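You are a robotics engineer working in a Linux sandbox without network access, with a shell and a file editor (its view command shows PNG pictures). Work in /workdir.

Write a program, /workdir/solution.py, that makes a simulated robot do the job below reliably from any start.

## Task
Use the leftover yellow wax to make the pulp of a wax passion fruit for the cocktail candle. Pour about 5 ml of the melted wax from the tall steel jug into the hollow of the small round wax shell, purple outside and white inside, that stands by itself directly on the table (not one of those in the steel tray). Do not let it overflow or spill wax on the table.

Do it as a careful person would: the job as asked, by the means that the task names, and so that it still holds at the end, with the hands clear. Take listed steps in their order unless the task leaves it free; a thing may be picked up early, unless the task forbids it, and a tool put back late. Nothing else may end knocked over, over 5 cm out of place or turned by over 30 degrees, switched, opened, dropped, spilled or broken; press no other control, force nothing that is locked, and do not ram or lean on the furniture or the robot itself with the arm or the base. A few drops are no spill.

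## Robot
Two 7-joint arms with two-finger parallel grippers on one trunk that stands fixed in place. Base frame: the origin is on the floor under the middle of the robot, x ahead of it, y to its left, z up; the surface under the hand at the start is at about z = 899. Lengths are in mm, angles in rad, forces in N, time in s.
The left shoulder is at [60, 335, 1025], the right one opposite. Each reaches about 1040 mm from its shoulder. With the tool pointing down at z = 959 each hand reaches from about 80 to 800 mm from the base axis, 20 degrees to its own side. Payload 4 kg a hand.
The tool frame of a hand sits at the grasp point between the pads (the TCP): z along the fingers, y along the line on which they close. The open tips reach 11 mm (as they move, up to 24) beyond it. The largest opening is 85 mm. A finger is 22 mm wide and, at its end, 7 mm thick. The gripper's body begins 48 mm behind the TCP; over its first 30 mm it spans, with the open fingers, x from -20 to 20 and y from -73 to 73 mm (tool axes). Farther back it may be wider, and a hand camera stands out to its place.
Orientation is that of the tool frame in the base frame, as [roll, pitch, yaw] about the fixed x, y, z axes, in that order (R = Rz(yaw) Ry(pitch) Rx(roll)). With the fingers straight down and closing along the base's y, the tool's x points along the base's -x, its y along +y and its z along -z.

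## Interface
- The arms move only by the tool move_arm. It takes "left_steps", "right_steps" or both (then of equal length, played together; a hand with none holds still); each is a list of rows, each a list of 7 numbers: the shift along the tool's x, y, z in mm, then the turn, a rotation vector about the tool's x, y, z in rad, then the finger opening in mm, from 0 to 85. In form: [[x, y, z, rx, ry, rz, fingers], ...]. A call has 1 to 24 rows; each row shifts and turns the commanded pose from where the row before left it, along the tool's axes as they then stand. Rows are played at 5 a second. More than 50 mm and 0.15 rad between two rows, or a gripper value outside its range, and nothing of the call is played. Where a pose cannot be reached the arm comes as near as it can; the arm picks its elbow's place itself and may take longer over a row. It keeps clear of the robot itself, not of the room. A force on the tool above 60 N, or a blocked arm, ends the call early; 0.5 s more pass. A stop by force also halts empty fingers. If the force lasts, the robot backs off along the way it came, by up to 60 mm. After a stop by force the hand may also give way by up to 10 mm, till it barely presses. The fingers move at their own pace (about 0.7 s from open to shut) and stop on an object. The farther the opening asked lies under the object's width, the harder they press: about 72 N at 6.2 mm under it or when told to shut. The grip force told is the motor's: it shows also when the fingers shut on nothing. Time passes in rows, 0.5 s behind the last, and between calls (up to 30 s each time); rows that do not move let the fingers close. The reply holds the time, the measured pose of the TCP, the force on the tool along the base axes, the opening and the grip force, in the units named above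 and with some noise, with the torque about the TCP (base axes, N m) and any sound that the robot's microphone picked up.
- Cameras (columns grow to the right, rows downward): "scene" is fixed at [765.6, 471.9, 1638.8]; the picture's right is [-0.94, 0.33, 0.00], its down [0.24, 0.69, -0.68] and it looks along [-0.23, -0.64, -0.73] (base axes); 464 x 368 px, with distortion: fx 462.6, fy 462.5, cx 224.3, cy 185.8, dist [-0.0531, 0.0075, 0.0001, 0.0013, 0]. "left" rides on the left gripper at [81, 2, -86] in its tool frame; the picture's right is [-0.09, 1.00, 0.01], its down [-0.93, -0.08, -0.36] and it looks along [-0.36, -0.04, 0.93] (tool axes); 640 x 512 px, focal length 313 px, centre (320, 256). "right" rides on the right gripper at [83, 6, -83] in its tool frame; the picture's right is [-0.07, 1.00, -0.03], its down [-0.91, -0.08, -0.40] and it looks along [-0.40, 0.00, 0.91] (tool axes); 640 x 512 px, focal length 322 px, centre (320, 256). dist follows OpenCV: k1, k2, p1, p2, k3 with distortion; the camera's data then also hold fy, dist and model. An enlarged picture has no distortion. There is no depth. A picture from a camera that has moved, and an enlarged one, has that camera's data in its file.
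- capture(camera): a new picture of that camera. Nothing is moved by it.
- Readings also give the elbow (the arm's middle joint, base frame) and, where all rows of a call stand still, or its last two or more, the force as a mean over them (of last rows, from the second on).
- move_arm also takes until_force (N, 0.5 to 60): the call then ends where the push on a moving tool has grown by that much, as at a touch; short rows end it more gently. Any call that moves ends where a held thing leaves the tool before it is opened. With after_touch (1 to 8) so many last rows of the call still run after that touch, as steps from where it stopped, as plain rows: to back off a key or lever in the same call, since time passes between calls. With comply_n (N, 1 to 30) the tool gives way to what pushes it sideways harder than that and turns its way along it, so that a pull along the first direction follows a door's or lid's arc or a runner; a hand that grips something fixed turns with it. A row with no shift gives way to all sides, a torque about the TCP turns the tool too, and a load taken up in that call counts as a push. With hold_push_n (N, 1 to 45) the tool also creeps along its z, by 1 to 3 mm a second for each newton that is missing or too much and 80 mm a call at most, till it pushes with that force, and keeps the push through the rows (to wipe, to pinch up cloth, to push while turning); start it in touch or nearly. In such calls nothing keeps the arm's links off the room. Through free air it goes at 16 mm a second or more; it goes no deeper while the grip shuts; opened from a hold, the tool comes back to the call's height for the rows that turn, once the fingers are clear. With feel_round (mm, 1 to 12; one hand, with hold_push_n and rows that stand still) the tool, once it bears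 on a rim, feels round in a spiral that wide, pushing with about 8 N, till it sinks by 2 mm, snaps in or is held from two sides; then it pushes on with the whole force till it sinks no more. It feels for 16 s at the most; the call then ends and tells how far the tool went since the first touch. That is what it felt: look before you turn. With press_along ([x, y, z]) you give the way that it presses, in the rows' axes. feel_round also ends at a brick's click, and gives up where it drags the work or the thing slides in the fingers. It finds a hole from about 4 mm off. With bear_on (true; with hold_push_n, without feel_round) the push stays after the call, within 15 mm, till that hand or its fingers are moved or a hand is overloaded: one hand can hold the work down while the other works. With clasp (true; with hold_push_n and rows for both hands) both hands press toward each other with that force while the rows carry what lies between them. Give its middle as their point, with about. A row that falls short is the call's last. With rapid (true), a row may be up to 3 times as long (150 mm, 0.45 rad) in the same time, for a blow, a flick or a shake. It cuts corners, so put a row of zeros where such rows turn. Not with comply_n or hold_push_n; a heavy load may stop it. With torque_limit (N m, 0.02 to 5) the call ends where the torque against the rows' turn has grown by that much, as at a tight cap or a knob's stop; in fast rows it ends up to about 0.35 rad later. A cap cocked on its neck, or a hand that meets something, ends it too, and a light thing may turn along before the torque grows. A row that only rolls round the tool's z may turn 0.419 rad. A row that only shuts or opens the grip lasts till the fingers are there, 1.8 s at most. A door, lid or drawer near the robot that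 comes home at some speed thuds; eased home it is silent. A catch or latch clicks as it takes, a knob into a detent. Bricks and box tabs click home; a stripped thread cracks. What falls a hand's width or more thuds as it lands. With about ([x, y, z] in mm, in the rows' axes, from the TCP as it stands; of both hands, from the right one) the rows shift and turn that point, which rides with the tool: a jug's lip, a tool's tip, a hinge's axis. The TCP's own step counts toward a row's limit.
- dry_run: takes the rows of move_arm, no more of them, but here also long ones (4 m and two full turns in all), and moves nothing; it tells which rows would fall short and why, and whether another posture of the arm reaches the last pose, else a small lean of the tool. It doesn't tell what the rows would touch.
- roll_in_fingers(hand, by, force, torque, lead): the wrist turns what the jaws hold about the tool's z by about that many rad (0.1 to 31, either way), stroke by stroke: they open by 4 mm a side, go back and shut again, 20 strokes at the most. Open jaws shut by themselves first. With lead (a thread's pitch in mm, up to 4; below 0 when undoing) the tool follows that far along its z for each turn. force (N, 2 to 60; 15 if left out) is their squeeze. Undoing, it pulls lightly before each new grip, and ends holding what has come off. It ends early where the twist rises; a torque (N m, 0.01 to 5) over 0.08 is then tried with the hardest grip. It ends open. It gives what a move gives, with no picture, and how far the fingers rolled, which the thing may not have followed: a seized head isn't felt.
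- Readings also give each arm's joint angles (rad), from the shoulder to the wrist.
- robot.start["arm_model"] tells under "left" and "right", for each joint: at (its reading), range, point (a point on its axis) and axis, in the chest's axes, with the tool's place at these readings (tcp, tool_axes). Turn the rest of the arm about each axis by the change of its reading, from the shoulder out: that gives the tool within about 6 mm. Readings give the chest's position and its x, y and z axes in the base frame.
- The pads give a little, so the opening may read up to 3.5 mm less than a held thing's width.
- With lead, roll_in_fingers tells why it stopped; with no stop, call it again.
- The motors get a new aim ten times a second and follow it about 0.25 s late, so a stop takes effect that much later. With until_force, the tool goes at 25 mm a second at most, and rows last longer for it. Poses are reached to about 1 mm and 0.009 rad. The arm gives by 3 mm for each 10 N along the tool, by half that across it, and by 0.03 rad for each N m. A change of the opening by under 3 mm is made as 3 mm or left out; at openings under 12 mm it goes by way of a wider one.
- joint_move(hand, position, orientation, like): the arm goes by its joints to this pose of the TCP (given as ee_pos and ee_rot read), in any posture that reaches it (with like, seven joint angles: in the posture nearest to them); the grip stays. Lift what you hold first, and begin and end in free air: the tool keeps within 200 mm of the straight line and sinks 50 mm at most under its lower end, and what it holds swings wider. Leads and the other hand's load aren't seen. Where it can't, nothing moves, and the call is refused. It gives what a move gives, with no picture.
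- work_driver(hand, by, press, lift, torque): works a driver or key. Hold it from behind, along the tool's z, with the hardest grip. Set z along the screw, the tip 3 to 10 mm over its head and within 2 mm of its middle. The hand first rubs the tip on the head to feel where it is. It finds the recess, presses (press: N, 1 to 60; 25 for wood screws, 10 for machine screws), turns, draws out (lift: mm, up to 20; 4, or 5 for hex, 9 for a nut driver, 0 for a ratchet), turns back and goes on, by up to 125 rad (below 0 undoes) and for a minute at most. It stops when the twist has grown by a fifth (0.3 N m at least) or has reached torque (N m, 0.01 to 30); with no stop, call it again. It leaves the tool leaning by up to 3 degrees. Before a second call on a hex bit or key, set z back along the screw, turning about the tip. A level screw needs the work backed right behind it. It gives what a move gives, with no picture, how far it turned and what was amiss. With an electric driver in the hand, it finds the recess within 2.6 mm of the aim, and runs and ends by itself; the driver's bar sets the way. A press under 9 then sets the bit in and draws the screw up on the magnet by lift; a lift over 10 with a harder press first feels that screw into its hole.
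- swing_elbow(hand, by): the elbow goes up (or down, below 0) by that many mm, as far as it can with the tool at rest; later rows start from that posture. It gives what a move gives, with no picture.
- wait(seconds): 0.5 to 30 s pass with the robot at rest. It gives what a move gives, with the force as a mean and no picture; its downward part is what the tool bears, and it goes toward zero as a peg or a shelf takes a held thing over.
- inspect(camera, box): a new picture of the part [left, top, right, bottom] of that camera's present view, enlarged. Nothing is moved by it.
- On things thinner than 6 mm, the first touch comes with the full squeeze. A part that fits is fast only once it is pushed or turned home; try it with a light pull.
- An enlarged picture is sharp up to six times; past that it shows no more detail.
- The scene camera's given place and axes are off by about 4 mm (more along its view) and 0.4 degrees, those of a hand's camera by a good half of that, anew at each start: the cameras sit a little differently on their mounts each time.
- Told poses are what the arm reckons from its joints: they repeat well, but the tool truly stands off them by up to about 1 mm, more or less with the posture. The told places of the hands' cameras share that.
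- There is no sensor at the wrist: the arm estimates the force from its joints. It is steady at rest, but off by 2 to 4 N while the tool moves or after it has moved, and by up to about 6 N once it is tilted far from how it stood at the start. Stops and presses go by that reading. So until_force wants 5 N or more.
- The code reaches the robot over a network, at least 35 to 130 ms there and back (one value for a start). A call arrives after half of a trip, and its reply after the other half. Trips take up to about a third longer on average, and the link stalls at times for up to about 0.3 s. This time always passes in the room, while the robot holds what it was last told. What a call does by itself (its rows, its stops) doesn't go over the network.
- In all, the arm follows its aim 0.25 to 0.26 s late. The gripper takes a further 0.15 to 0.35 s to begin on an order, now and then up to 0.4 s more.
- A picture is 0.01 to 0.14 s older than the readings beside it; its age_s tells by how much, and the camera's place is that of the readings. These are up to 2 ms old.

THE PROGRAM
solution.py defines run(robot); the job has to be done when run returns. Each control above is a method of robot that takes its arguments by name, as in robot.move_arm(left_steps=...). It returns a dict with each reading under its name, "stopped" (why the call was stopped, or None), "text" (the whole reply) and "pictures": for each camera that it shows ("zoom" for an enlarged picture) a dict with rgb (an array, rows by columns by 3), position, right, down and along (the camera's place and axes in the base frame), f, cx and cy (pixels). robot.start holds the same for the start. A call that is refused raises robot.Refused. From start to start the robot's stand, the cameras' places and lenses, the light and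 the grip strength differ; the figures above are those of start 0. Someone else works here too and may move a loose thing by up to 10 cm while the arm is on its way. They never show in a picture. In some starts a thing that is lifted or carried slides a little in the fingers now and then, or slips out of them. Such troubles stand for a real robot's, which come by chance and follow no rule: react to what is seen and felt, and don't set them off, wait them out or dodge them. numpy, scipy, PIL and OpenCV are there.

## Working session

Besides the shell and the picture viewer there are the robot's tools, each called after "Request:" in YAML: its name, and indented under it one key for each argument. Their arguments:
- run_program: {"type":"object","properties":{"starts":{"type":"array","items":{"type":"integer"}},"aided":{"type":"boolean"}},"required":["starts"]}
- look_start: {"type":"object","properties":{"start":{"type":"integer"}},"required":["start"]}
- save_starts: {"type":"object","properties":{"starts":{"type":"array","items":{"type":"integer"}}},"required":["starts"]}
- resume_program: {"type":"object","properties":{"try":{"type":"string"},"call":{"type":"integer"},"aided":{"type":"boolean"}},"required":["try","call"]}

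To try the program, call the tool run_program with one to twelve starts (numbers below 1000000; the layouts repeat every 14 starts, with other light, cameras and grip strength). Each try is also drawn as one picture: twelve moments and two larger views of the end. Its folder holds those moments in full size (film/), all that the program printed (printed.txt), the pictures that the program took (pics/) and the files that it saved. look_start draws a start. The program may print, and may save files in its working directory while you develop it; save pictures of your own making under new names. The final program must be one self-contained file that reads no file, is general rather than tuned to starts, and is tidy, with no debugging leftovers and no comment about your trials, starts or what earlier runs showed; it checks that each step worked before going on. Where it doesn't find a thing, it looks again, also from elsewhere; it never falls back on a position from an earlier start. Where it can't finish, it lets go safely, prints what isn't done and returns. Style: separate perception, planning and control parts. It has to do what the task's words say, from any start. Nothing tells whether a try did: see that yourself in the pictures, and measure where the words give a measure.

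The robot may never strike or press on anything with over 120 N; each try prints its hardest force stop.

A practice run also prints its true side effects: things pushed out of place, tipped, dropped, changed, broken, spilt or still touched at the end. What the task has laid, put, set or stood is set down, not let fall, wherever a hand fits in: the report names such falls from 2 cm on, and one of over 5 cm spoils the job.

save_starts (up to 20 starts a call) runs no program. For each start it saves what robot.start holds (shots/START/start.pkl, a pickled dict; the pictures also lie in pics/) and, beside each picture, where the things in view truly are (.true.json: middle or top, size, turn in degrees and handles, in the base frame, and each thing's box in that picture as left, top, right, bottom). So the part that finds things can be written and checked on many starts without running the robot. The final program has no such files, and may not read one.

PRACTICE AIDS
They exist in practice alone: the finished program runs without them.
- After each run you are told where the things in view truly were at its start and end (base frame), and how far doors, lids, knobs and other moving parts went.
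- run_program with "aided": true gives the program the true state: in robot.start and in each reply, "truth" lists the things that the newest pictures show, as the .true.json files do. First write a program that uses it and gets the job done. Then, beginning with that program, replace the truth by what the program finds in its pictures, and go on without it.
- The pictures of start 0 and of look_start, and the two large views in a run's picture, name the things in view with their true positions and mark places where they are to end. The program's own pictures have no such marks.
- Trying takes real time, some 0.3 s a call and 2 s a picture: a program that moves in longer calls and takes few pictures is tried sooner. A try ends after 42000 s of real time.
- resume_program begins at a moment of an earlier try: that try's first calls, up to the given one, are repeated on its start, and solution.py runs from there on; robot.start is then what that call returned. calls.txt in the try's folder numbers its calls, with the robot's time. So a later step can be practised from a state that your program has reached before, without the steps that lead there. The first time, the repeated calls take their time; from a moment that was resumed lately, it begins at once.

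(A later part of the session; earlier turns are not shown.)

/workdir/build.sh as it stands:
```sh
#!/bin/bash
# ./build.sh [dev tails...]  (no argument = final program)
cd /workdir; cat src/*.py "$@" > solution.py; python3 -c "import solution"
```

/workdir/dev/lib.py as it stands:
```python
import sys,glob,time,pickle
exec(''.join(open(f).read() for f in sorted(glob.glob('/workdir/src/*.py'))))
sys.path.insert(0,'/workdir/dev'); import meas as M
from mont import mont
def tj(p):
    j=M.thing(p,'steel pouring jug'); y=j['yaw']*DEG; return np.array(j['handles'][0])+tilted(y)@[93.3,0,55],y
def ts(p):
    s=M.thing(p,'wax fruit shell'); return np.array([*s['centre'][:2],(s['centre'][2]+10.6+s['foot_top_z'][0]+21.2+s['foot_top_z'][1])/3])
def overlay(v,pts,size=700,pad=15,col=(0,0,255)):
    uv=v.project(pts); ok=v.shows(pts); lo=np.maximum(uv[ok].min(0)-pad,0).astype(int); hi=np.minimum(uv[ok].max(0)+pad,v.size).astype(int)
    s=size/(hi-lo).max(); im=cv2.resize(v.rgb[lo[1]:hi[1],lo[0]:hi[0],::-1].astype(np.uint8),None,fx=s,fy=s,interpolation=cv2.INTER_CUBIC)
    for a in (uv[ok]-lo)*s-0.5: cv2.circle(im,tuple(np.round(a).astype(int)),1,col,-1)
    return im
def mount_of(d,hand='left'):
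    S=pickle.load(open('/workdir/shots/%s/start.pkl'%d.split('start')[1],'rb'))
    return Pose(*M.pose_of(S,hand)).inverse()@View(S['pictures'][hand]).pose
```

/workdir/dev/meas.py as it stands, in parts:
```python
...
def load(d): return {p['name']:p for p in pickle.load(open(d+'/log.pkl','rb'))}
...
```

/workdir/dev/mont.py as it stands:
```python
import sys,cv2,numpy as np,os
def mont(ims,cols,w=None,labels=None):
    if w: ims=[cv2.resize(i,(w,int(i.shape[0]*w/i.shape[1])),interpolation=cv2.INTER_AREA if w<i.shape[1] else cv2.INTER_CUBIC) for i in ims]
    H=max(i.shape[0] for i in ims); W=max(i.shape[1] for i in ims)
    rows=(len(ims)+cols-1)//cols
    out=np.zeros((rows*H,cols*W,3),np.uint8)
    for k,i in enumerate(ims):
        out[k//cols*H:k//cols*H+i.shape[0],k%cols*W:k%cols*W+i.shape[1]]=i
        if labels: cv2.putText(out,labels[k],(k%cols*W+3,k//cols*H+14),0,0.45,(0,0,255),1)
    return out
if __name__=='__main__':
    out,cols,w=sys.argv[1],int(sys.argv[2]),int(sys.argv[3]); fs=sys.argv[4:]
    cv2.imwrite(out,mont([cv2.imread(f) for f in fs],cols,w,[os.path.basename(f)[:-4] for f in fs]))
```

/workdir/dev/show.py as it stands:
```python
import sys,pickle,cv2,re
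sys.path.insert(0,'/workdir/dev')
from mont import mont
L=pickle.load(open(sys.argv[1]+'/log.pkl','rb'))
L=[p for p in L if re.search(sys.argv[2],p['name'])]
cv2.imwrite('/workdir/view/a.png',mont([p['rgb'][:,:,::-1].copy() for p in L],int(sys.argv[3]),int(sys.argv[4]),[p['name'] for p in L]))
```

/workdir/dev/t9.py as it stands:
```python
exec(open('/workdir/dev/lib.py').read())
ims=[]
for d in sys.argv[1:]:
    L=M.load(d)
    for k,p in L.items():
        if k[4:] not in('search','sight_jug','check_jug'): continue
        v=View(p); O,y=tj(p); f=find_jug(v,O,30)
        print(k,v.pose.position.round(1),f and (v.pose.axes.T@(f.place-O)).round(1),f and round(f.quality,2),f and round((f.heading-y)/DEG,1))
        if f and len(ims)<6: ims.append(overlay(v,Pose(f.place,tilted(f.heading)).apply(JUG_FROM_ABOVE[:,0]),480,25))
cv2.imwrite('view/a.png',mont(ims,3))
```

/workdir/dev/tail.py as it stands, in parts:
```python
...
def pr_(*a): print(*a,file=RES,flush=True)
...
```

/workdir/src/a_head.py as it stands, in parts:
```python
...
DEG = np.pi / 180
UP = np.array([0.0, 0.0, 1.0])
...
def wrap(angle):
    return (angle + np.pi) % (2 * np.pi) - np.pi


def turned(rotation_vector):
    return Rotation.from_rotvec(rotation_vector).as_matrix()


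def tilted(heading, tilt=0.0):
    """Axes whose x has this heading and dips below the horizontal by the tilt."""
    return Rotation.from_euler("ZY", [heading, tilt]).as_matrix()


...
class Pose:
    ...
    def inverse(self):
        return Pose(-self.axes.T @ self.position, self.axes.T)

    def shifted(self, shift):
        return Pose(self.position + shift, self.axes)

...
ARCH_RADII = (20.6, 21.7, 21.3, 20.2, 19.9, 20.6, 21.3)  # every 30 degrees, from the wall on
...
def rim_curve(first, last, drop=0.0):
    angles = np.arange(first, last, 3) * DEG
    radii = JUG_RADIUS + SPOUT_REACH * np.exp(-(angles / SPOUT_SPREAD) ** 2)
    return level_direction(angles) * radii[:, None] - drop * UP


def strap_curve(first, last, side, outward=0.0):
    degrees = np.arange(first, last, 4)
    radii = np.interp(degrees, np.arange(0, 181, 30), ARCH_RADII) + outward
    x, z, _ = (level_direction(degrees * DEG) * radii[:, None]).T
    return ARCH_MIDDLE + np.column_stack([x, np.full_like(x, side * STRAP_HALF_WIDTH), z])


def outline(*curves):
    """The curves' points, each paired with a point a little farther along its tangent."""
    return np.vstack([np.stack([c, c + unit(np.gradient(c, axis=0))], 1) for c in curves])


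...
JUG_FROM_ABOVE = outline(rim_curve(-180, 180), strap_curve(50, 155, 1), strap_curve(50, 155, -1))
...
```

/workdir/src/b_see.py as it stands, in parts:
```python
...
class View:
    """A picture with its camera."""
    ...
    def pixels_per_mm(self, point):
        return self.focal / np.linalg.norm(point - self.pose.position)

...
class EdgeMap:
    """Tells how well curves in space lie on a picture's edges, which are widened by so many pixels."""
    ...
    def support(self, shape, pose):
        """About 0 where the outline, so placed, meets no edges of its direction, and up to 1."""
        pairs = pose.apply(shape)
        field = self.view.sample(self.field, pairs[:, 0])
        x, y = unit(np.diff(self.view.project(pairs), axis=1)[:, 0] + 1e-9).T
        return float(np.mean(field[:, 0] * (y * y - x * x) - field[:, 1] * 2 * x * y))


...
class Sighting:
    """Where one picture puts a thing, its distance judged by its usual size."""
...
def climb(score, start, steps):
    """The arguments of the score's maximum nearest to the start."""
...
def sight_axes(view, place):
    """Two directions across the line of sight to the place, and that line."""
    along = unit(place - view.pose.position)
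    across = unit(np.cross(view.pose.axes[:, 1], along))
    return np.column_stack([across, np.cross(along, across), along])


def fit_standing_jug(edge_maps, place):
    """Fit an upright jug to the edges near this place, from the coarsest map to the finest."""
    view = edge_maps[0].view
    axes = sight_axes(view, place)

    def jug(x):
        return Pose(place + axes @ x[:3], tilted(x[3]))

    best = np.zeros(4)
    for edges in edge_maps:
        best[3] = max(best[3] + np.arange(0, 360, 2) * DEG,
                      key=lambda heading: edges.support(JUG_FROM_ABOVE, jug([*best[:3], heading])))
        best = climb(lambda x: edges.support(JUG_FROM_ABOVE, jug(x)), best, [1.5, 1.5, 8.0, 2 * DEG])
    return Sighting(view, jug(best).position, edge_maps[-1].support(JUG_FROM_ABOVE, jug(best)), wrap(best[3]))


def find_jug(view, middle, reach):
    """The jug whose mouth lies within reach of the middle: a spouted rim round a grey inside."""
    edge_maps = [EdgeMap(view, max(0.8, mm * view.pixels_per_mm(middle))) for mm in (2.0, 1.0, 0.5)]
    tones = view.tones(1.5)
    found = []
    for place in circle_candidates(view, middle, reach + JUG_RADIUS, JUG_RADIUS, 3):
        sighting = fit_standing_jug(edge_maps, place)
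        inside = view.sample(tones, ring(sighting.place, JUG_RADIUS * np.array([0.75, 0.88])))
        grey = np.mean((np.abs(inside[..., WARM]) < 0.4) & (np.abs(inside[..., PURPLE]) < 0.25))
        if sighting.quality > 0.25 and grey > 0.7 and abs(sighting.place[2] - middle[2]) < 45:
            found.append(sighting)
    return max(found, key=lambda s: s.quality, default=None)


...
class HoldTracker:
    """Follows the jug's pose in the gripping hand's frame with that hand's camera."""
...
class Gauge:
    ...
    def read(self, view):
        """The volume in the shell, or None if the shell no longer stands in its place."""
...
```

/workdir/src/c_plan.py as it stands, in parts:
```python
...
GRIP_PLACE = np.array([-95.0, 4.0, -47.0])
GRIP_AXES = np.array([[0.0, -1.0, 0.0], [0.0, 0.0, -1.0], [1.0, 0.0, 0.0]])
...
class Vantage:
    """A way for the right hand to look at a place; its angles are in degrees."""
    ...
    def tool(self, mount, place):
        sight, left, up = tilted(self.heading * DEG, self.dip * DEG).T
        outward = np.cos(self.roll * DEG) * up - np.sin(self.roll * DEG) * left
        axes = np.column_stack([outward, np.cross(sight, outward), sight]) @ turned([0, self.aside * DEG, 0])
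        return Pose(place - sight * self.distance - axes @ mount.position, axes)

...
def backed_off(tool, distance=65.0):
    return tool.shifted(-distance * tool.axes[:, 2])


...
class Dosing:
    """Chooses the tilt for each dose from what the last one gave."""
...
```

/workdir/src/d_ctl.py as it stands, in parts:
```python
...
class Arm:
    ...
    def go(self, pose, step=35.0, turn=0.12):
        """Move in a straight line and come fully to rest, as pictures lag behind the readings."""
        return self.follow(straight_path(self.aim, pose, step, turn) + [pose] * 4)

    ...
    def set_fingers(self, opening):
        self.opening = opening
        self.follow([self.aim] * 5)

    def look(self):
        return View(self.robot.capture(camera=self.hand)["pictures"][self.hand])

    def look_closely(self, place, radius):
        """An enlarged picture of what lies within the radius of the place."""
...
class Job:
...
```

```bash
cd /workdir; ls runs/008_start1 runs/013_start20; cat runs/008_start1/printed.txt | tail -3; cut -c1-150 runs/013_start20/res.txt | grep -v hold
```

```text
runs/008_start1:
calls.txt
film
film.png
log.pkl
pics
printed.txt
solution.py

runs/013_start20:
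calls.txt
film
film.png
log.pkl
pics
printed.txt
res.txt
solution.py
layout t35 [ 740.5 -155.  1043.8] 37.7 [817.8 -89.8 912.6] misfit 4.0 size 0.982 e [ 2.1 -2.8 -2.4] psi 50 105 q [0.67, 0.55, 0.61, 0.59] h [37.5, 38.
  ERR jug [-1.8 -2.  -1.2] -0.3 shell [-0.2 -0.8  1. ]
  qR [-2.9 -0.8 -1.9  1.1 -1.7  1.7  0.5] qL [-0.5  0.1 -0.1  2.3  1.3 -1.3 -0.7]
check_jug [ 0.1 -0.2  0. ]
check_jug [ 0.1 -0.1  0. ]
check_jug [-0.4 -0.2  0. ]
!! move_arm None ['clock: 49.3', 'right hand out of reach, approached as far as the arm can: row 6 (row 6: joint 1 at its end (1 is at the shoulder); 
layout t49 [ 740.4 -154.9 1043.7] 37.7 [817.8 -89.8 912.2] misfit 4.0 size 0.984 e [ 2.1 -2.8 -2.2] psi 50 105 q [0.67, 0.55, 0.61, 0.59] h [37.5, 38.
  ERR jug [-0.9 -0.9 -2.3] -0.3 shell [-0.2 -0.8  0.6]
  qR [-3.1 -1.3 -1.5  0.9 -2.6  1.7  0.3] qL [ 0.4  1.  -0.3  1.6  0.4 -1.   0. ]
P 77.50 0.00 brink -75.98 [-41.6   4.8 159.8] 0.99 [0. 0.] t60 015
P 77.50 0.00 brink -0.18 [-5.8  0.1 14.9] 0.99 [0. 0.] t66 016
P 77.85 0.00 brink -0.25 [-5.9  0.7 14.8] 0.99 [0. 0.] t72 018
P 78.20 0.00 brink -0.08 [-6.4  0.1 14. ] 0.99 [0. 0.] t78 020
P 78.55 0.00 brink -0.14 [-6.4  0.1 13.7] 0.99 [0. 0.] t84 022
P 78.90 0.00 brink -0.09 [-6.5  0.2 11.4] 0.99 [0. 0.] t90 024
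P 79.25 0.00 brink 0.19 [-6.3  0.1 11.5] 0.99 [0. 0.] t96 026
P 79.60 0.00 brink -0.05 [-6.   0.9 11.8] 0.99 [0. 0.] t102 028
P 79.95 0.00 brink 0.12 [-6.8  0.7 11.9] 0.99 [0. 0.] t109 030
P 80.30 0.00 brink -0.18 [-5.9  0.1 11.6] 0.99 [0. 0.] t115 032
P 80.65 0.00 brink -0.24 [-5.5  1.  11.3] 0.99 [0. 0.] t121 034
P 81.00 0.00 brink -0.30 [-5.9  0.  11.9] 0.99 [0. 0.] t127 036
P 81.35 0.00 brink -0.02 [-6.4  0.7 11.9] 0.99 [0. 0.] t133 038
P 81.70 0.07 brink 0.03 [-6.9  0.4 11. ] 0.99 [0. 0.] t139 040
P 81.90 0.77 brink -0.11 [-6.2  0.8 11.6] 0.99 [0. 0.] t145 042
P 81.95 1.68 brink -0.28 [-6.3  1.5 11.5] 0.99 [0. 0.] t151 044
P 81.96 2.17 brink -0.06 [-5.9  1.3 10.3] 0.99 [0. 0.] t157 046
P 82.06 2.74 brink -0.05 [-6.7  0.7 11.3] 0.99 [0. 0.] t163 048
P 82.14 3.45 brink -0.07 [-6.6  1.2 11.6] 0.99 [0. 0.] t169 050
P 82.17 4.13 brink -0.16 [-6.3  0.6 11. ] 0.99 [0. 0.] t175 052
P 82.11 4.48 brink -0.21 [-6.5  0.8 11. ] 0.99 [0. 0.] t181 054
END 4.658852286490461 t204
```

View /workdir/view/a.png

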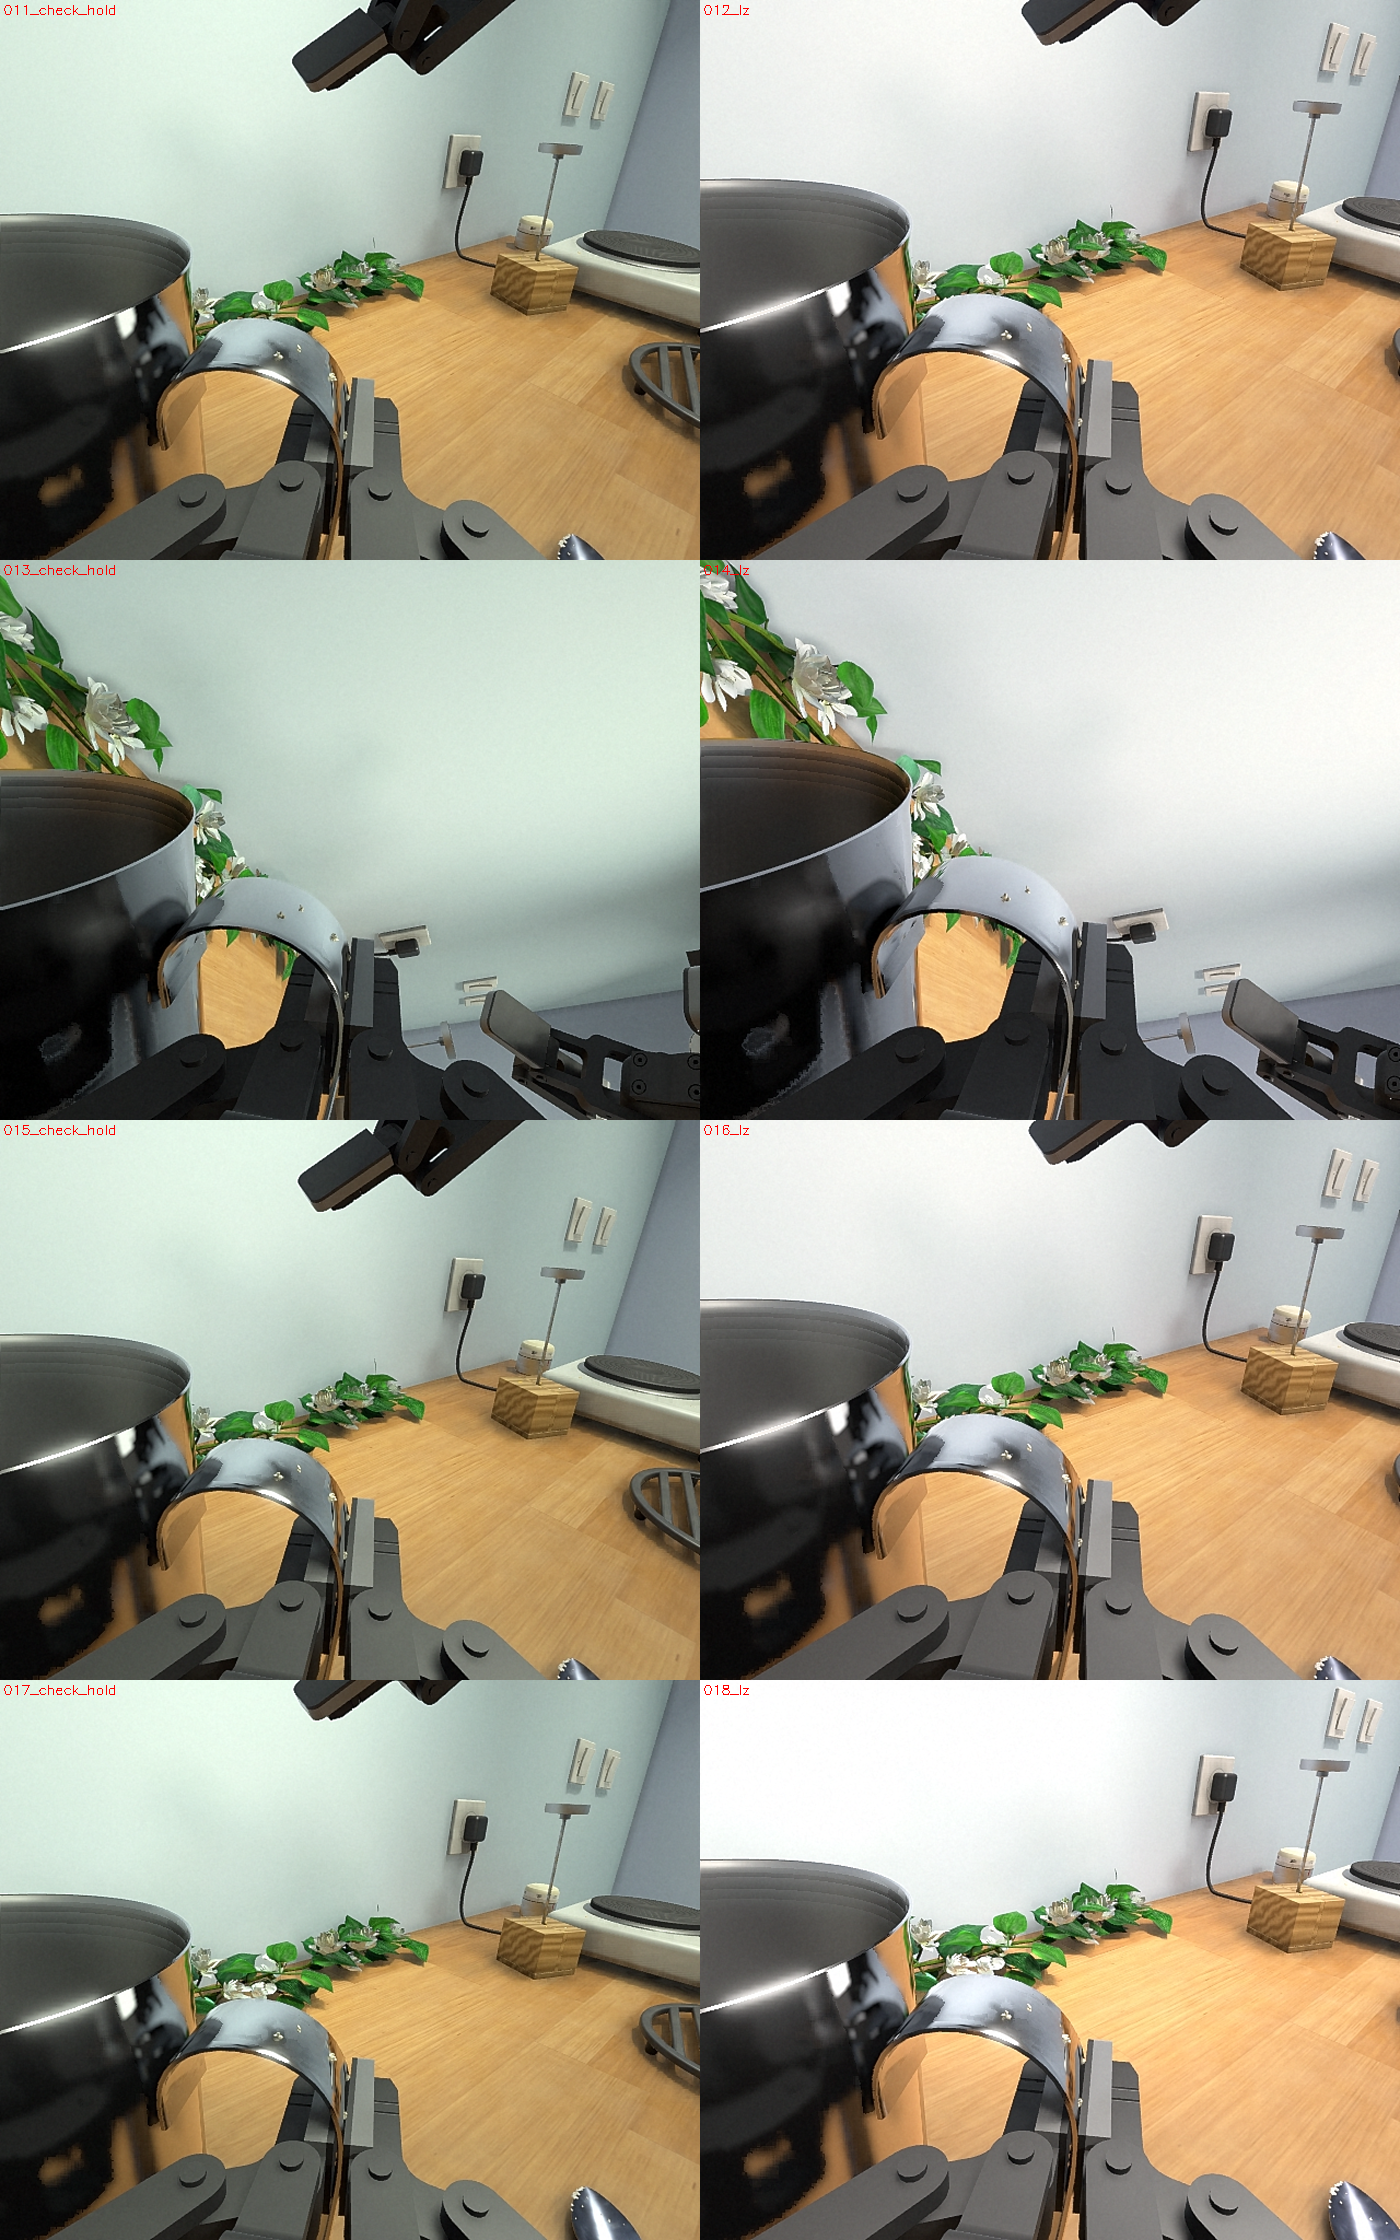

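```bash
cd /workdir
cat > dev/x3.py <<'E'


_do0=Job.do
def _do(self):
    _do0(self)
    S=self.plan.layout.shell; R=self.right
    def T(dip,roll,p):
        t=Vantage(40,dip,0,0,roll).tool(R.mount,p); return Pose(p,t.axes)
    S=np.array(S); hd=85
    def T(dip,roll,p): return Pose(p,Vantage(hd,dip,0,0,roll).tool(R.mount,p).axes)
    R.opening=65
    g=T(50,0,S+0*UP)
    R.go(backed_off(g).shifted(150*UP)); R.go(backed_off(g)); R.go(g,step=12); R.set_fingers(36); pr_('w',R.width)
    R.go(g.shifted(60*UP),step=10); p=S+[20,-30,190]
    R.go(T(50,0,p),step=15)
    R.go(T(5,-160,p)); self.robot.wait(seconds=8)
    def dump(): R.look()
    R.go(T(50,0,p)); dump(); R.go(g.shifted(60*UP)); R.go(g,step=10); R.set_fingers(65); R.go(backed_off(g,130))
    def dump(): R.look_closely(S,40)
    dump()
Job.do=_do
Dosing.FIRST_TILT=79*DEG
E
./build.sh dev/tail.py dev/x3.py
```

```text
(no output)
```

Request:
run_program:
  starts: [4,12]
  aided: true

```text
start 4: the program ran to its end; ended at 210 s after 105 calls; force stops 1, the hardest at 90 N; side effects: pot tipped; spilled 70 ml or g; something was spilt; picture: runs/017_start4/film.png
truly, at the start (base frame, mm): steel pouring jug middle [666.0, -97.0, 985.0], turned 29.0 degrees; wax fruit shell middle [783.0, -7.0, 918.0], turned -94.0 degrees; waxy teaspoon middle [513.0, -222.0, 913.0], turned 16.0 degrees; cardboard wick holder middle [797.0, 134.0, 1073.0], turned -112.0 degrees; cocktail glass candle middle [794.0, 134.0, 1010.0], turned -112.0 degrees; kitchen scale middle [650.0, 463.0, 916.0], turned -48.0 degrees
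truly, at the end (base frame, mm): steel pouring jug middle [564.0, 84.0, 949.0], turned -76.0 degrees; wax fruit shell middle [781.0, -9.0, 918.0], turned -80.0 degrees; garland stem middle [911.0, -124.0, 937.0], turned to -0.0 degrees (shut 0.0, open 70.0); silk flower garland middle [905.0, -48.0, 932.0], turned -94.0 degrees; garland stem middle [902.0, -195.0, 932.0], turned to 0.1 degrees (shut 0.0, open 70.0); garland stem middle [919.0, 30.0, 936.0], turned to 0.0 degrees (shut 0.0, open 70.0); cocktail glass candle middle [794.0, 134.0, 1010.0], turned -112.0 degrees; cardboard wick holder middle [797.0, 134.0, 1073.0], turned -112.0 degrees; garland stem middle [897.0, -273.0, 937.0], turned to -0.0 degrees (shut 0.0, open 70.0); garland stem middle [918.0, 114.0, 933.0], turned to 0.4 degrees (shut 0.0, open 70.0); garland stem middle [882.0, -339.0, 932.0], turned to 0.6 degrees (shut 0.0, open 70.0); waxy teaspoon middle [513.0, -222.0, 913.0], turned 16.0 degrees; garland stem middle [935.0, 195.0, 932.0], turned to 0.0 degrees (shut 0.0, open 70.0); garland stem middle [888.0, -426.0, 939.0], turned to -0.0 degrees (shut 0.0, open 70.0); garland stem middle [935.0, 291.0, 935.0], turned to -0.4 degrees (shut 0.0, open 70.0); garland stem middle [884.0, -503.0, 932.0], turned to -0.0 degrees (shut 0.0, open 70.0)
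truly, parts that move: kitchen scale tare button slides from 0 (shut) to 2 (open) mm: -0 at the start, -0 to -0 on the way, -0 at the end; garland stem turns from 0 (shut) to 70 (open) degrees: -0 at the start, -0 to -0 on the way, -0 at the end; garland stem turns from 0 (shut) to 70 (open) degrees: 0.1 at the start, 0.1 to 0.1 on the way, 0.1 at the end; garland stem turns from 0 (shut) to 70 (open) degrees: 0 at the start, 0 to 0 on the way, 0 at the end; garland stem turns from 0 (shut) to 70 (open) degrees: -0 at the start, -0 to -0 on the way, -0 at the end; garland stem turns from 0 (shut) to 70 (open) degrees: 0.6 at the start, 0.6 to 0.6 on the way, 0.6 at the end; garland stem turns from 0 (shut) to 70 (open) degrees: 0.4 at the start, 0.4 to 0.4 on the way, 0.4 at the end; garland stem turns from 0 (shut) to 70 (open) degrees: 0 at the start, 0 to 0 on the way, 0 at the end
Poured about 5.1 ml of wax into the shell and put the jug back.

start 12: the program ran to its end; ended at 212 s after 111 calls; force stops 1, the hardest at 81 N; side effects: spilled 7 ml or g; something was spilt; picture: runs/017_start12/film.png
truly, at the start (base frame, mm): steel pouring jug middle [663.0, -78.0, 982.0], turned 37.0 degrees; wax fruit shell middle [768.0, 12.0, 915.0], turned -98.0 degrees; waxy teaspoon middle [620.0, -175.0, 912.0], turned 2.0 degrees
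truly, at the end (base frame, mm): steel pouring jug middle [616.0, -87.0, 982.0], turned 19.0 degrees; wax fruit shell middle [764.0, 3.0, 915.0], turned -101.0 degrees; silk flower garland middle [893.0, -45.0, 929.0], turned -94.0 degrees; garland stem middle [899.0, -120.0, 934.0], turned to -0.0 degrees (shut 0.0, open 70.0); waxy teaspoon middle [620.0, -175.0, 912.0], turned 2.0 degrees; garland stem middle [891.0, -189.0, 929.0], turned to 0.0 degrees (shut 0.0, open 70.0); garland stem middle [907.0, 32.0, 933.0], turned to 0.0 degrees (shut 0.0, open 70.0); cocktail glass candle middle [860.0, 128.0, 1007.0], turned -86.0 degrees; cardboard wick holder middle [862.0, 129.0, 1071.0], turned -86.0 degrees; garland stem middle [887.0, -267.0, 934.0], turned to -0.0 degrees (shut 0.0, open 70.0); garland stem middle [905.0, 115.0, 930.0], turned to 0.3 degrees (shut 0.0, open 70.0); garland stem middle [872.0, -331.0, 929.0], turned to 0.6 degrees (shut 0.0, open 70.0); garland stem middle [922.0, 195.0, 929.0], turned to 0.0 degrees (shut 0.0, open 70.0); garland stem middle [878.0, -417.0, 936.0], turned to -0.0 degrees (shut 0.0, open 70.0); garland stem middle [922.0, 290.0, 932.0], turned to -0.4 degrees (shut 0.0, open 70.0); kitchen scale middle [637.0, 495.0, 913.0], turned -112.0 degrees
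truly, parts that move: kitchen scale tare button slides from 0 (shut) to 2 (open) mm: -0 at the start, -0 to -0 on the way, -0 at the end; garland stem turns from 0 (shut) to 70 (open) degrees: -0 at the start, -0 to -0 on the way, -0 at the end; garland stem turns from 0 (shut) to 70 (open) degrees: 0 at the start, 0 to 0 on the way, 0 at the end; garland stem turns from 0 (shut) to 70 (open) degrees: 0 at the start, 0 to 0 on the way, 0 at the end; garland stem turns from 0 (shut) to 70 (open) degrees: -0 at the start, -0 to -0 on the way, -0 at the end; garland stem turns from 0 (shut) to 70 (open) degrees: 0.3 at the start, 0.3 to 0.3 on the way, 0.3 at the end; garland stem turns from 0 (shut) to 70 (open) degrees: 0.6 at the start, 0.6 to 0.6 on the way, 0.6 at the end; garland stem turns from 0 (shut) to 70 (open) degrees: 0 at the start, 0 to 0 on the way, 0 at the end
Poured about 5.1 ml of wax into the shell and put the jug back.
```

```bash
cd /workdir && for d in runs/017*; do grep -v '^layout\|qR\|hold False' $d/res.txt | cut -c1-150; done; python3 dev/show.py runs/017_start4 'dump|_end' 3 450
```

```text
  ERR jug [-1.8  1.5 -0.4] 0.0 shell [-2.4  0.6 -0.8]
check_jug [-0.7  2.4  0. ]
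check_jug [-0.8  2.3  0. ]
check_jug [-1.5 -1.7  0. ]
hold None [-93.7   4.2 -45.3] [-0.1 -1.1 -0.3] d [-0.82, -4.32, 3.73, -0.23, 0.08, 1.15] 0.57 w 3.2 true [2.3 0.5 1.7]
  ERR jug [ 0.4  2.1 -0.2] 0.0 shell [-2.2  0.5 -0. ]
hold True [-93.7   3.7 -45.5] [ 0.1 -0.3 -0.4] d [0.22, 0.01, -0.58, -0.1, -0.18, -0.76] 0.55 w 3.2 true [2.  0.8 2.8]
hold True [-93.6   3.5 -45.8] [ 0.4 -0.9 -0.8] d [0.26, 0.06, -0.17, -0.39, -0.27, 0.64] 0.58 w 3.2 true [1.5 0.1 3.4]
P 79.00 0.00 brink -77.33 [-57.8   4.9 160.5] 0.99 [0. 0.] t68 014
P 79.00 0.00 brink -0.11 [-7.1  0.7 12.2] 0.99 [0. 0.] t74 015
P 79.35 0.00 brink 0.11 [-7.3  0.  11.1] 0.99 [0. 0.] t80 017
P 79.70 0.00 brink -0.12 [-6.1 -0.  12.3] 0.99 [0.5 0. ] t86 019
P 80.05 0.00 brink 0.04 [-7.1  0.1 12.7] 0.99 [0.5 0. ] t92 021
P 80.40 0.00 brink -0.31 [-5.5 -1.1 12.5] 0.99 [0.5 0. ] t98 023
P 80.75 0.00 brink -0.20 [-6.  -0.9 12.8] 0.99 [0.5 0. ] t104 025
P 81.10 0.85 brink 0.08 [-6.5 -0.4 11.7] 0.99 [0.5 0. ] t110 027
P 81.12 1.44 brink -0.05 [-7.   0.3 12.3] 0.99 [0.5 0. ] t116 029
P 81.20 1.97 brink 0.22 [-7.2 -0.1 11.9] 0.99 [0. 0.] t123 031
P 81.29 2.38 brink 0.01 [-6.1  0.  11.6] 0.99 [0. 0.] t129 033
P 81.41 3.18 brink -0.05 [-6.8 -0.5 12. ] 0.99 [0.5 0. ] t135 035
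P 81.44 4.25 brink -0.26 [-6.3 -1.4 12.1] 0.99 [0. 0.] t141 037
P 81.29 5.14 brink -0.05 [-6.4 -0.  12.3] 0.99 [0. 0.] t147 039
hold True [-93.6   3.4 -45.5] [ 0.1 -0.1 -0.7] d [-0.23, 0.03, -0.12, 0.09, 0.34, -0.78] 0.56 w 3.2 true [ 1.9 -0.7  3. ]
END 5.261427061129376 t171
!! move_arm None ['clock: 173.8', 'right hand out of reach, approached as far as the arm can: row 12 (row 12: joint 4 at its end (1 is at the shoulder
!! move_arm stopped in row 5 (right hand): the force on the tool passed its limit at 81 N (the readings are from after the stop); the commanded pose i
w 41.7
!! move_arm None ['clock: 184.6', 'right hand out of reach, approached as far as the arm can: row 2 (row 2: joint 4 at its end (1 is at the shoulder);
!! move_arm stopped in row 20 (right hand): the arm was blocked (upper arm on something outside); the commanded pose is now the measured one ['clock: 
!! move_arm None ['clock: 203.2', 'right hand out of reach, approached as far as the arm can: row 17 (row 17: joint 4 at its end (1 is at the shoulder
  ERR jug [0.  0.4 0.6] 0.4 shell [-0.5 -0.2 -1.6]
check_jug [0.1 0.  0. ]
check_jug [ 0. -0.  0.]
check_jug [-2.4 -0.9  0. ]
hold None [-94.1   4.  -46.6] [-0.3 -0.4 -0.2] d [0.26, -1.59, 1.96, -0.09, 0.49, 0.48] 0.56 w 3.2 true [ 0.2  0.4 -0.4]
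  ERR jug [2.  1.6 0.4] 0.4 shell [-1.1 -0.2 -1.9]
hold True [-94.1   2.5 -46.8] [ 0.8 -0.1 -0.6] d [0.23, 0.02, -1.49, -0.44, -1.08, -0.27] 0.55 w 2.7 true [0.4 0.2 1.9]
hold True [-94.    2.6 -47.2] [ 0.6 -0.3 -0.3] d [0.43, 0.08, 0.06, 0.31, 0.22, 0.21] 0.51 w 3.2 true [ 1.4 -0.7  1.8]
P 79.00 0.00 brink -77.40 [-68.8   4.2 163.8] 0.99 [0. 0.] t67 013
P 79.00 0.00 brink -0.12 [-7.   0.5 13.7] 0.99 [0. 0.] t73 014
P 79.35 0.00 brink -0.19 [-7.   0.1 12.9] 0.99 [0. 0.] t80 016
P 79.70 0.00 brink 0.04 [-7.5  0.1 12.5] 0.99 [0. 0.] t86 018
P 80.05 0.15 brink -0.09 [-6.9  0.  13.2] 0.99 [0.5 0. ] t92 020
P 80.25 1.17 brink -0.05 [-6.6  0.9 13.7] 0.99 [0.5 0. ] t98 022
P 80.23 1.54 brink -0.32 [-6.5  0.6 13.3] 0.99 [0.5 0. ] t104 024
P 80.36 2.48 brink -0.05 [-6.6  1.  12.8] 0.99 [0. 0.] t110 026
P 80.36 3.51 brink -0.17 [-6.4  0.8 13.8] 0.98 [0. 0.] t117 028
P 80.31 3.90 brink -0.00 [-6.6  0.7 12.9] 0.98 [0.5 0. ] t123 030
P 80.34 4.25 brink 0.26 [-7.9  1.7 12.6] 0.98 [0.5 0. ] t129 032
P 80.35 4.42 brink -0.04 [-6.6  1.6 12.7] 0.98 [0. 0.] t135 034
P 80.40 5.14 brink 0.08 [-7.2  1.3 12.9] 0.97 [0.5 0. ] t142 036
hold True [-94.1   2.5 -46.7] [ 0.8 -0.1 -0.6] d [-0.49, -0.07, -0.09, -0.31, -0.26, -0.21] 0.55 w 2.7 true [-0.1 -0.2  1.9]
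hold True [-94.    2.4 -46.9] [ 0.7  0.1 -0.9] d [0.16, 0.04, -0.09, -0.32, 0.15, -0.2] 0.55 w 2.7 true [-0.1  0.4  2.1]
END 5.200173054870633 t167
!! move_arm None ['clock: 169.8', 'right hand out of reach, approached as far as the arm can: row 10 (row 10: joint 4 at its end (1 is at the shoulder
!! move_arm stopped in row 6 (right hand): the force on the tool passed its limit at 90 N (the readings are from after the stop); the commanded pose i
w 40.8
!! move_arm None ['clock: 178.9', 'right hand out of reach, approached as far as the arm can: row 5 (row 5: joint 4 at its end (1 is at the shoulder);
!! move_arm None ['clock: 179.9', 'right hand out of reach, approached as far as the arm can: row 2 (row 2: joint 4 at its end (1 is at the shoulder);
!! move_arm stopped in row 21 (right hand): the arm was blocked (upper arm on something outside); the commanded pose is now the measured one ['clock: 
!! move_arm None ['clock: 198.7', 'right hand out of reach, approached as far as the arm can: row 16 (row 16: joint 4 at its end (1 is at the shoulder
!! move_arm None ['clock: 201.3', 'right hand out of reach, approached as far as the arm can: row 5 (row 5: joint 3, 4 at its end (1 is at the shoulde
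```

View /workdir/view/a.png

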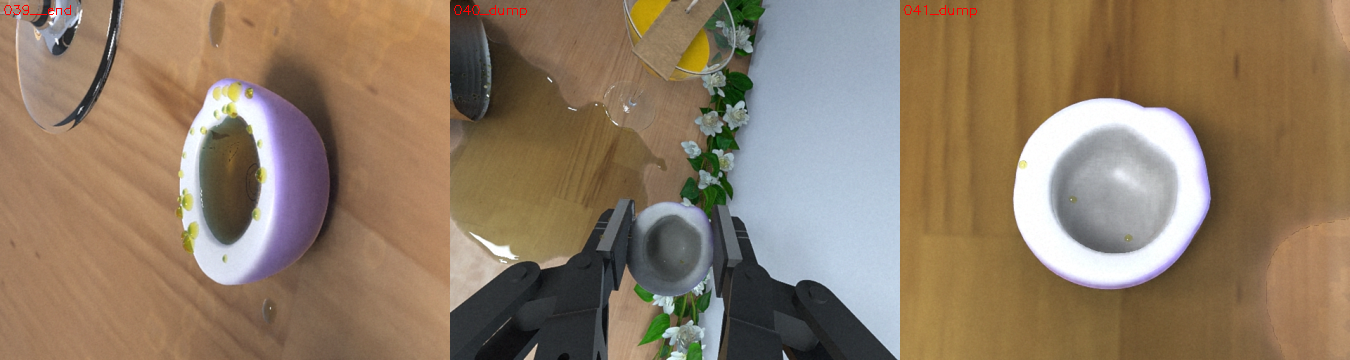

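```bash
cd /workdir && python3 dev/t9.py runs/017_start4; cp view/a.png view/b.png; python3 dev/show.py runs/017_start4 '0(2[5-9]|3.)_read_gauge' 4 350
```

```text
000_search [ 486.3 -127.9 1345.6] [-2.9 -0.8 -4.5] 0.58 0.6
001_sight_jug [ 650.3  -97.4 1303.3] [-2.  -0.3 -3. ] 0.6 0.0
004_sight_jug [ 628.4 -236.1 1256.9] [-1.8  0.5 -3.1] 0.61 0.4
005_sight_jug [ 713.2 -255.9 1272.2] [-2.3  0.3 -3.8] 0.6 0.5
006_check_jug [ 713.3 -255.8 1272.1] [-2.3  0.3 -3.9] 0.61 0.5
007_check_jug [ 713.3 -255.9 1272.1] [-2.3  0.3 -3.9] 0.59 0.6
008_check_jug [ 713.2 -255.9 1272.2] [-2.5  0.7 -3.8] 0.58 1.2
```

View /workdir/view/a.png

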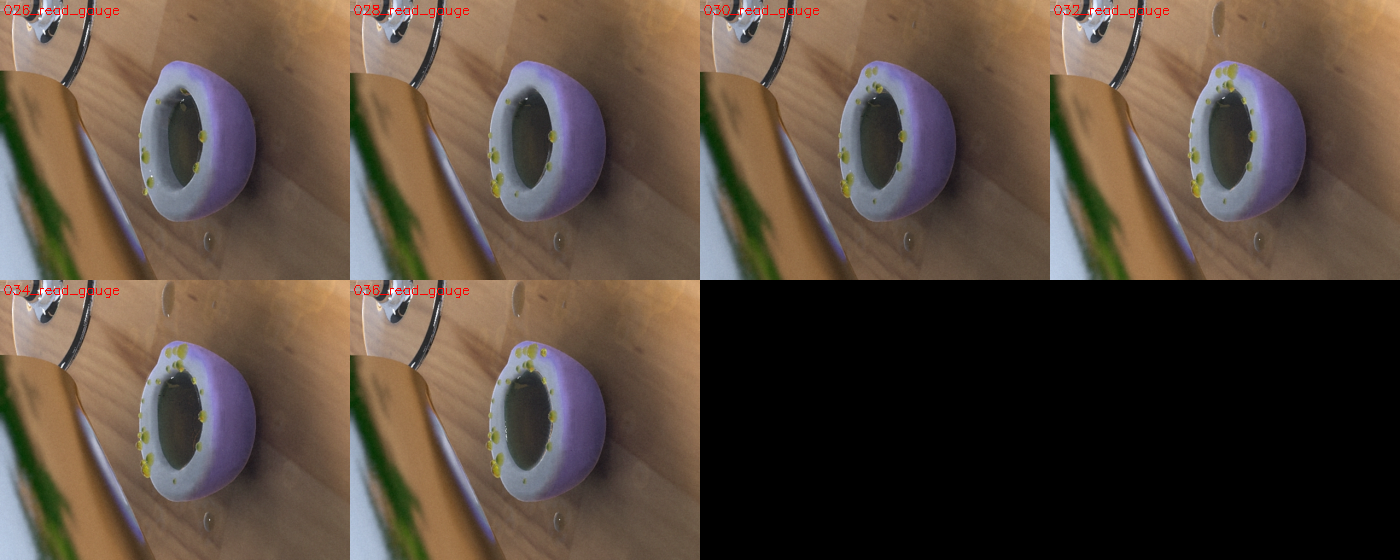

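View /workdir/view/b.png

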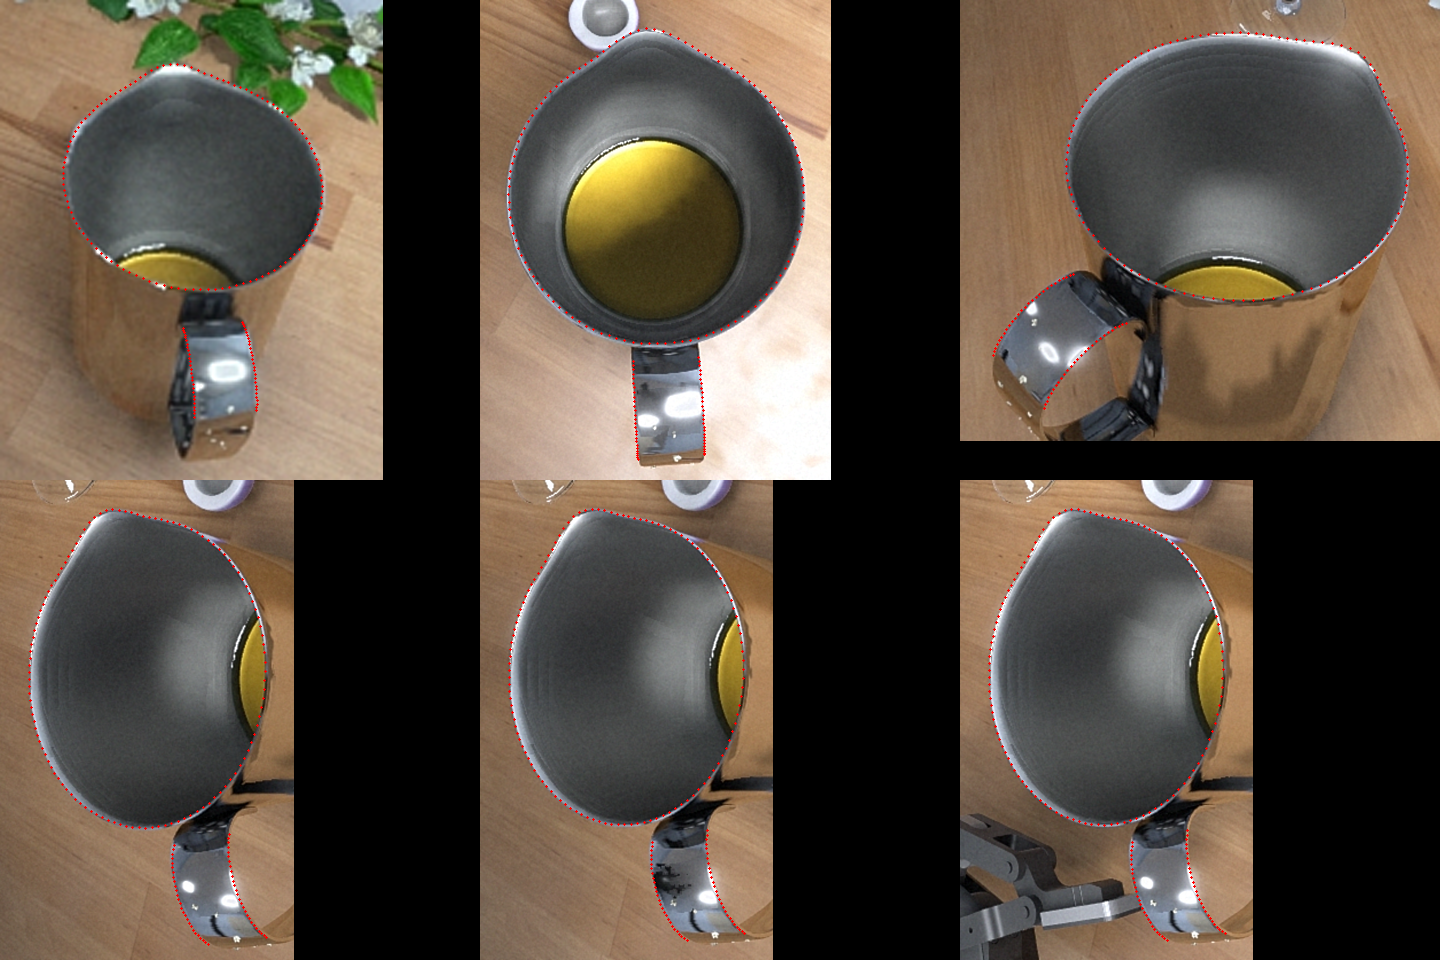

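```bash
cd /workdir && nproc && cat > dev/t15.py <<'E'
exec(open('/workdir/dev/lib.py').read())
np.set_printoptions(suppress=True,precision=1,linewidth=200)
from multiprocessing import Pool
cv2.setNumThreads(1)
def one(d):
    rng=np.random.default_rng(0); out=[]
    for k,p in list(M.load(d).items())[:12]:
        if k[4:] not in('jz','sight_jug','check_jug') or p['cam']!='zoom': continue
        v=View(p); O,y=tj(p); t=time.process_time()
        F=[find_jug(v,O+rng.normal(0,[3,3,7]),30) for i in range(5)]; t=(time.process_time()-t)/5
        if not all(F): out.append((99,d,k,0,t)); continue
        b=max(F,key=lambda f:f.quality); w=max(F,key=lambda f:np.linalg.norm(f.place-b.place))
        out.append((np.linalg.norm(w.place-b.place),d[5:],k,(sight_axes(v,O).T@(w.place-b.place),round(b.quality,2),round(w.quality,2),round((w.heading-b.heading)/DEG)),t))
    return out
R=sum(Pool().map(one,sorted(glob.glob('runs/01[5-7]_*'))),[]); R.sort(key=lambda r:-r[0])
print(len(R),np.mean([r[4] for r in R]),sum(r[0]>1 for r in R))
for r in R[:8]: print(*r[1:4])
E
OMP_NUM_THREADS=1 python3 dev/t15.py
```

```text
2
54 0.33222755471481485 3
017_start12 006_sight_jug (array([ 1.8, -0.2,  5.1]), 0.59, 0.56, -2)
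016_start20 001_sight_jug (array([0.6, 0.5, 1.3]), 0.58, 0.57, 0)
015_start30 002_jz (array([-0.2,  0.4, -1.2]), 0.6, 0.6, 0)
015_start34 002_jz (array([0.4, 0.2, 0.6]), 0.61, 0.61, 0)
017_start12 001_sight_jug (array([0. , 0.1, 0.2]), 0.61, 0.61, 0)
015_start37 002_jz (array([-0. , -0.1, -0.2]), 0.58, 0.57, 0)
017_start4 006_check_jug (array([ 0. , -0.1, -0.2]), 0.61, 0.61, 0)
016_start20 009_check_jug (array([ 0. , -0.1, -0.1]), 0.57, 0.56, 0)
```

```bash
cd /workdir && python3 - <<'E'
s=open('src/b_see.py').read()
old=s[s.index("    best = np.zeros(4)\n"):s.index("def find_jug")]
new='''    def refined(edges, start, scale):
        best = climb(lambda x: edges.support(JUG_FROM_ABOVE, jug(x)), start, scale * np.array([1, 1, 4, DEG]))
        return edges.support(JUG_FROM_ABOVE, jug(best)), best

    best = np.zeros(4)
    for edges in edge_maps[:-1]:
        best[3] = max(best[3] + np.arange(0, 360, 2) * DEG,
                      key=lambda heading: edges.support(JUG_FROM_ABOVE, jug([*best[:3], heading])))
        _, best = refined(edges, best, 2.0)
    # The rim's inner edge fits nearly as well, as that of a jug a little farther off.
    quality, best = max((refined(edge_maps[-1], best - [0, 0, nearer, 0], 0.8) for nearer in (0, 4, 8)),
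                        key=lambda fit: fit[0])
    return Sighting(view, jug(best).position, quality, wrap(best[3]))


'''
s=s.replace(old,new); open('src/b_see.py','w').write(s)
E
cat > dev/t16.py <<'E'
exec(open('/workdir/dev/lib.py').read())
np.set_printoptions(suppress=True,precision=2,linewidth=200)
D=[]
for d in sorted(glob.glob('runs/015_*'))[::2]:
    for k,p in M.load(d).items():
        if k[4:]!='jz': continue
        v=View(p); O,y=tj(p); f=find_jug(v,O,30)
        D.append([EdgeMap(v,0.45*v.pixels_per_mm(O)),Pose(f.place,tilted(f.heading)),0])
for d in sorted(glob.glob('runs/01[367]_*')):
    tr=HoldTracker(mount_of(d)); h=Pose(GRIP_PLACE,GRIP_AXES).inverse(); n=0
    for k,p in M.load(d).items():
        if k[4:] not in('grip_jug','check_hold') or n>3: continue
        v=View(p); h=tr.look(v,h); n+=1
        D.append([EdgeMap(v,1.3),v.pose@tr.mount.inverse()@h.shifted(tr.bias),1])
def shapes(q):
    global ARCH_MIDDLE,ARCH_RADII,SPOUT_REACH
    SPOUT_REACH=8.1
    ARCH_MIDDLE=np.array([q[0],0,q[1]]); ARCH_RADII=np.array((20.6, 21.7, 21.3, 20.2, 19.9, 20.6, 21.3))+q[2]
    return outline(rim_curve(-180, 180), strap_curve(50, 155, 1,q[3]), strap_curve(50, 155, -1,q[3])),outline(rim_curve(-180, 180), rim_curve(-160, -35, q[4]),strap_curve(0, 181, 1), strap_curve(50, 140, -1, q[3]))
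q=np.array([-72.2,-33.3,-.4,.3,3.1])
for it in range(5):
    S=shapes(q)
    for e in D:
        mv=lambda x:e[1]@Pose(x[:3],turned([*(x[4:] if e[2] else (0,0)),x[3]]))
        n=6 if e[2] else 4
        e[1]=mv(climb(lambda x:e[0].support(S[e[2]],mv(x)),np.zeros(n),[.5,.5,.5,DEG/2,DEG/2,DEG/2][:n]))
    def sc(q): S=shapes(q); return [np.mean([e[0].support(S[k],e[1]) for e in D if e[2]==k]) for k in (0,1)]
    q1=climb(lambda x:sum(sc(x)),q,[.3]*5); print(q1,sc(q1)); q=q+1.5*(q1-q)
E
python3 dev/t16.py
```

```text
[-72.18 -33.37  -0.35   0.29   2.94] [np.float64(0.6248468285716645), np.float64(0.36618465078518986)]
[-72.17 -33.41  -0.33   0.28   2.86] [np.float64(0.6249870878141658), np.float64(0.3669470570183614)]
[-72.14 -33.41  -0.36   0.29   2.88] [np.float64(0.6251774637664722), np.float64(0.3668802495204462)]
[-72.12 -33.41  -0.37   0.3    2.88] [np.float64(0.625378468172554), np.float64(0.3672239414011972)]
[-72.12 -33.41  -0.37   0.3    2.88] [np.float64(0.625401855360044), np.float64(0.36727343004293816)]
```

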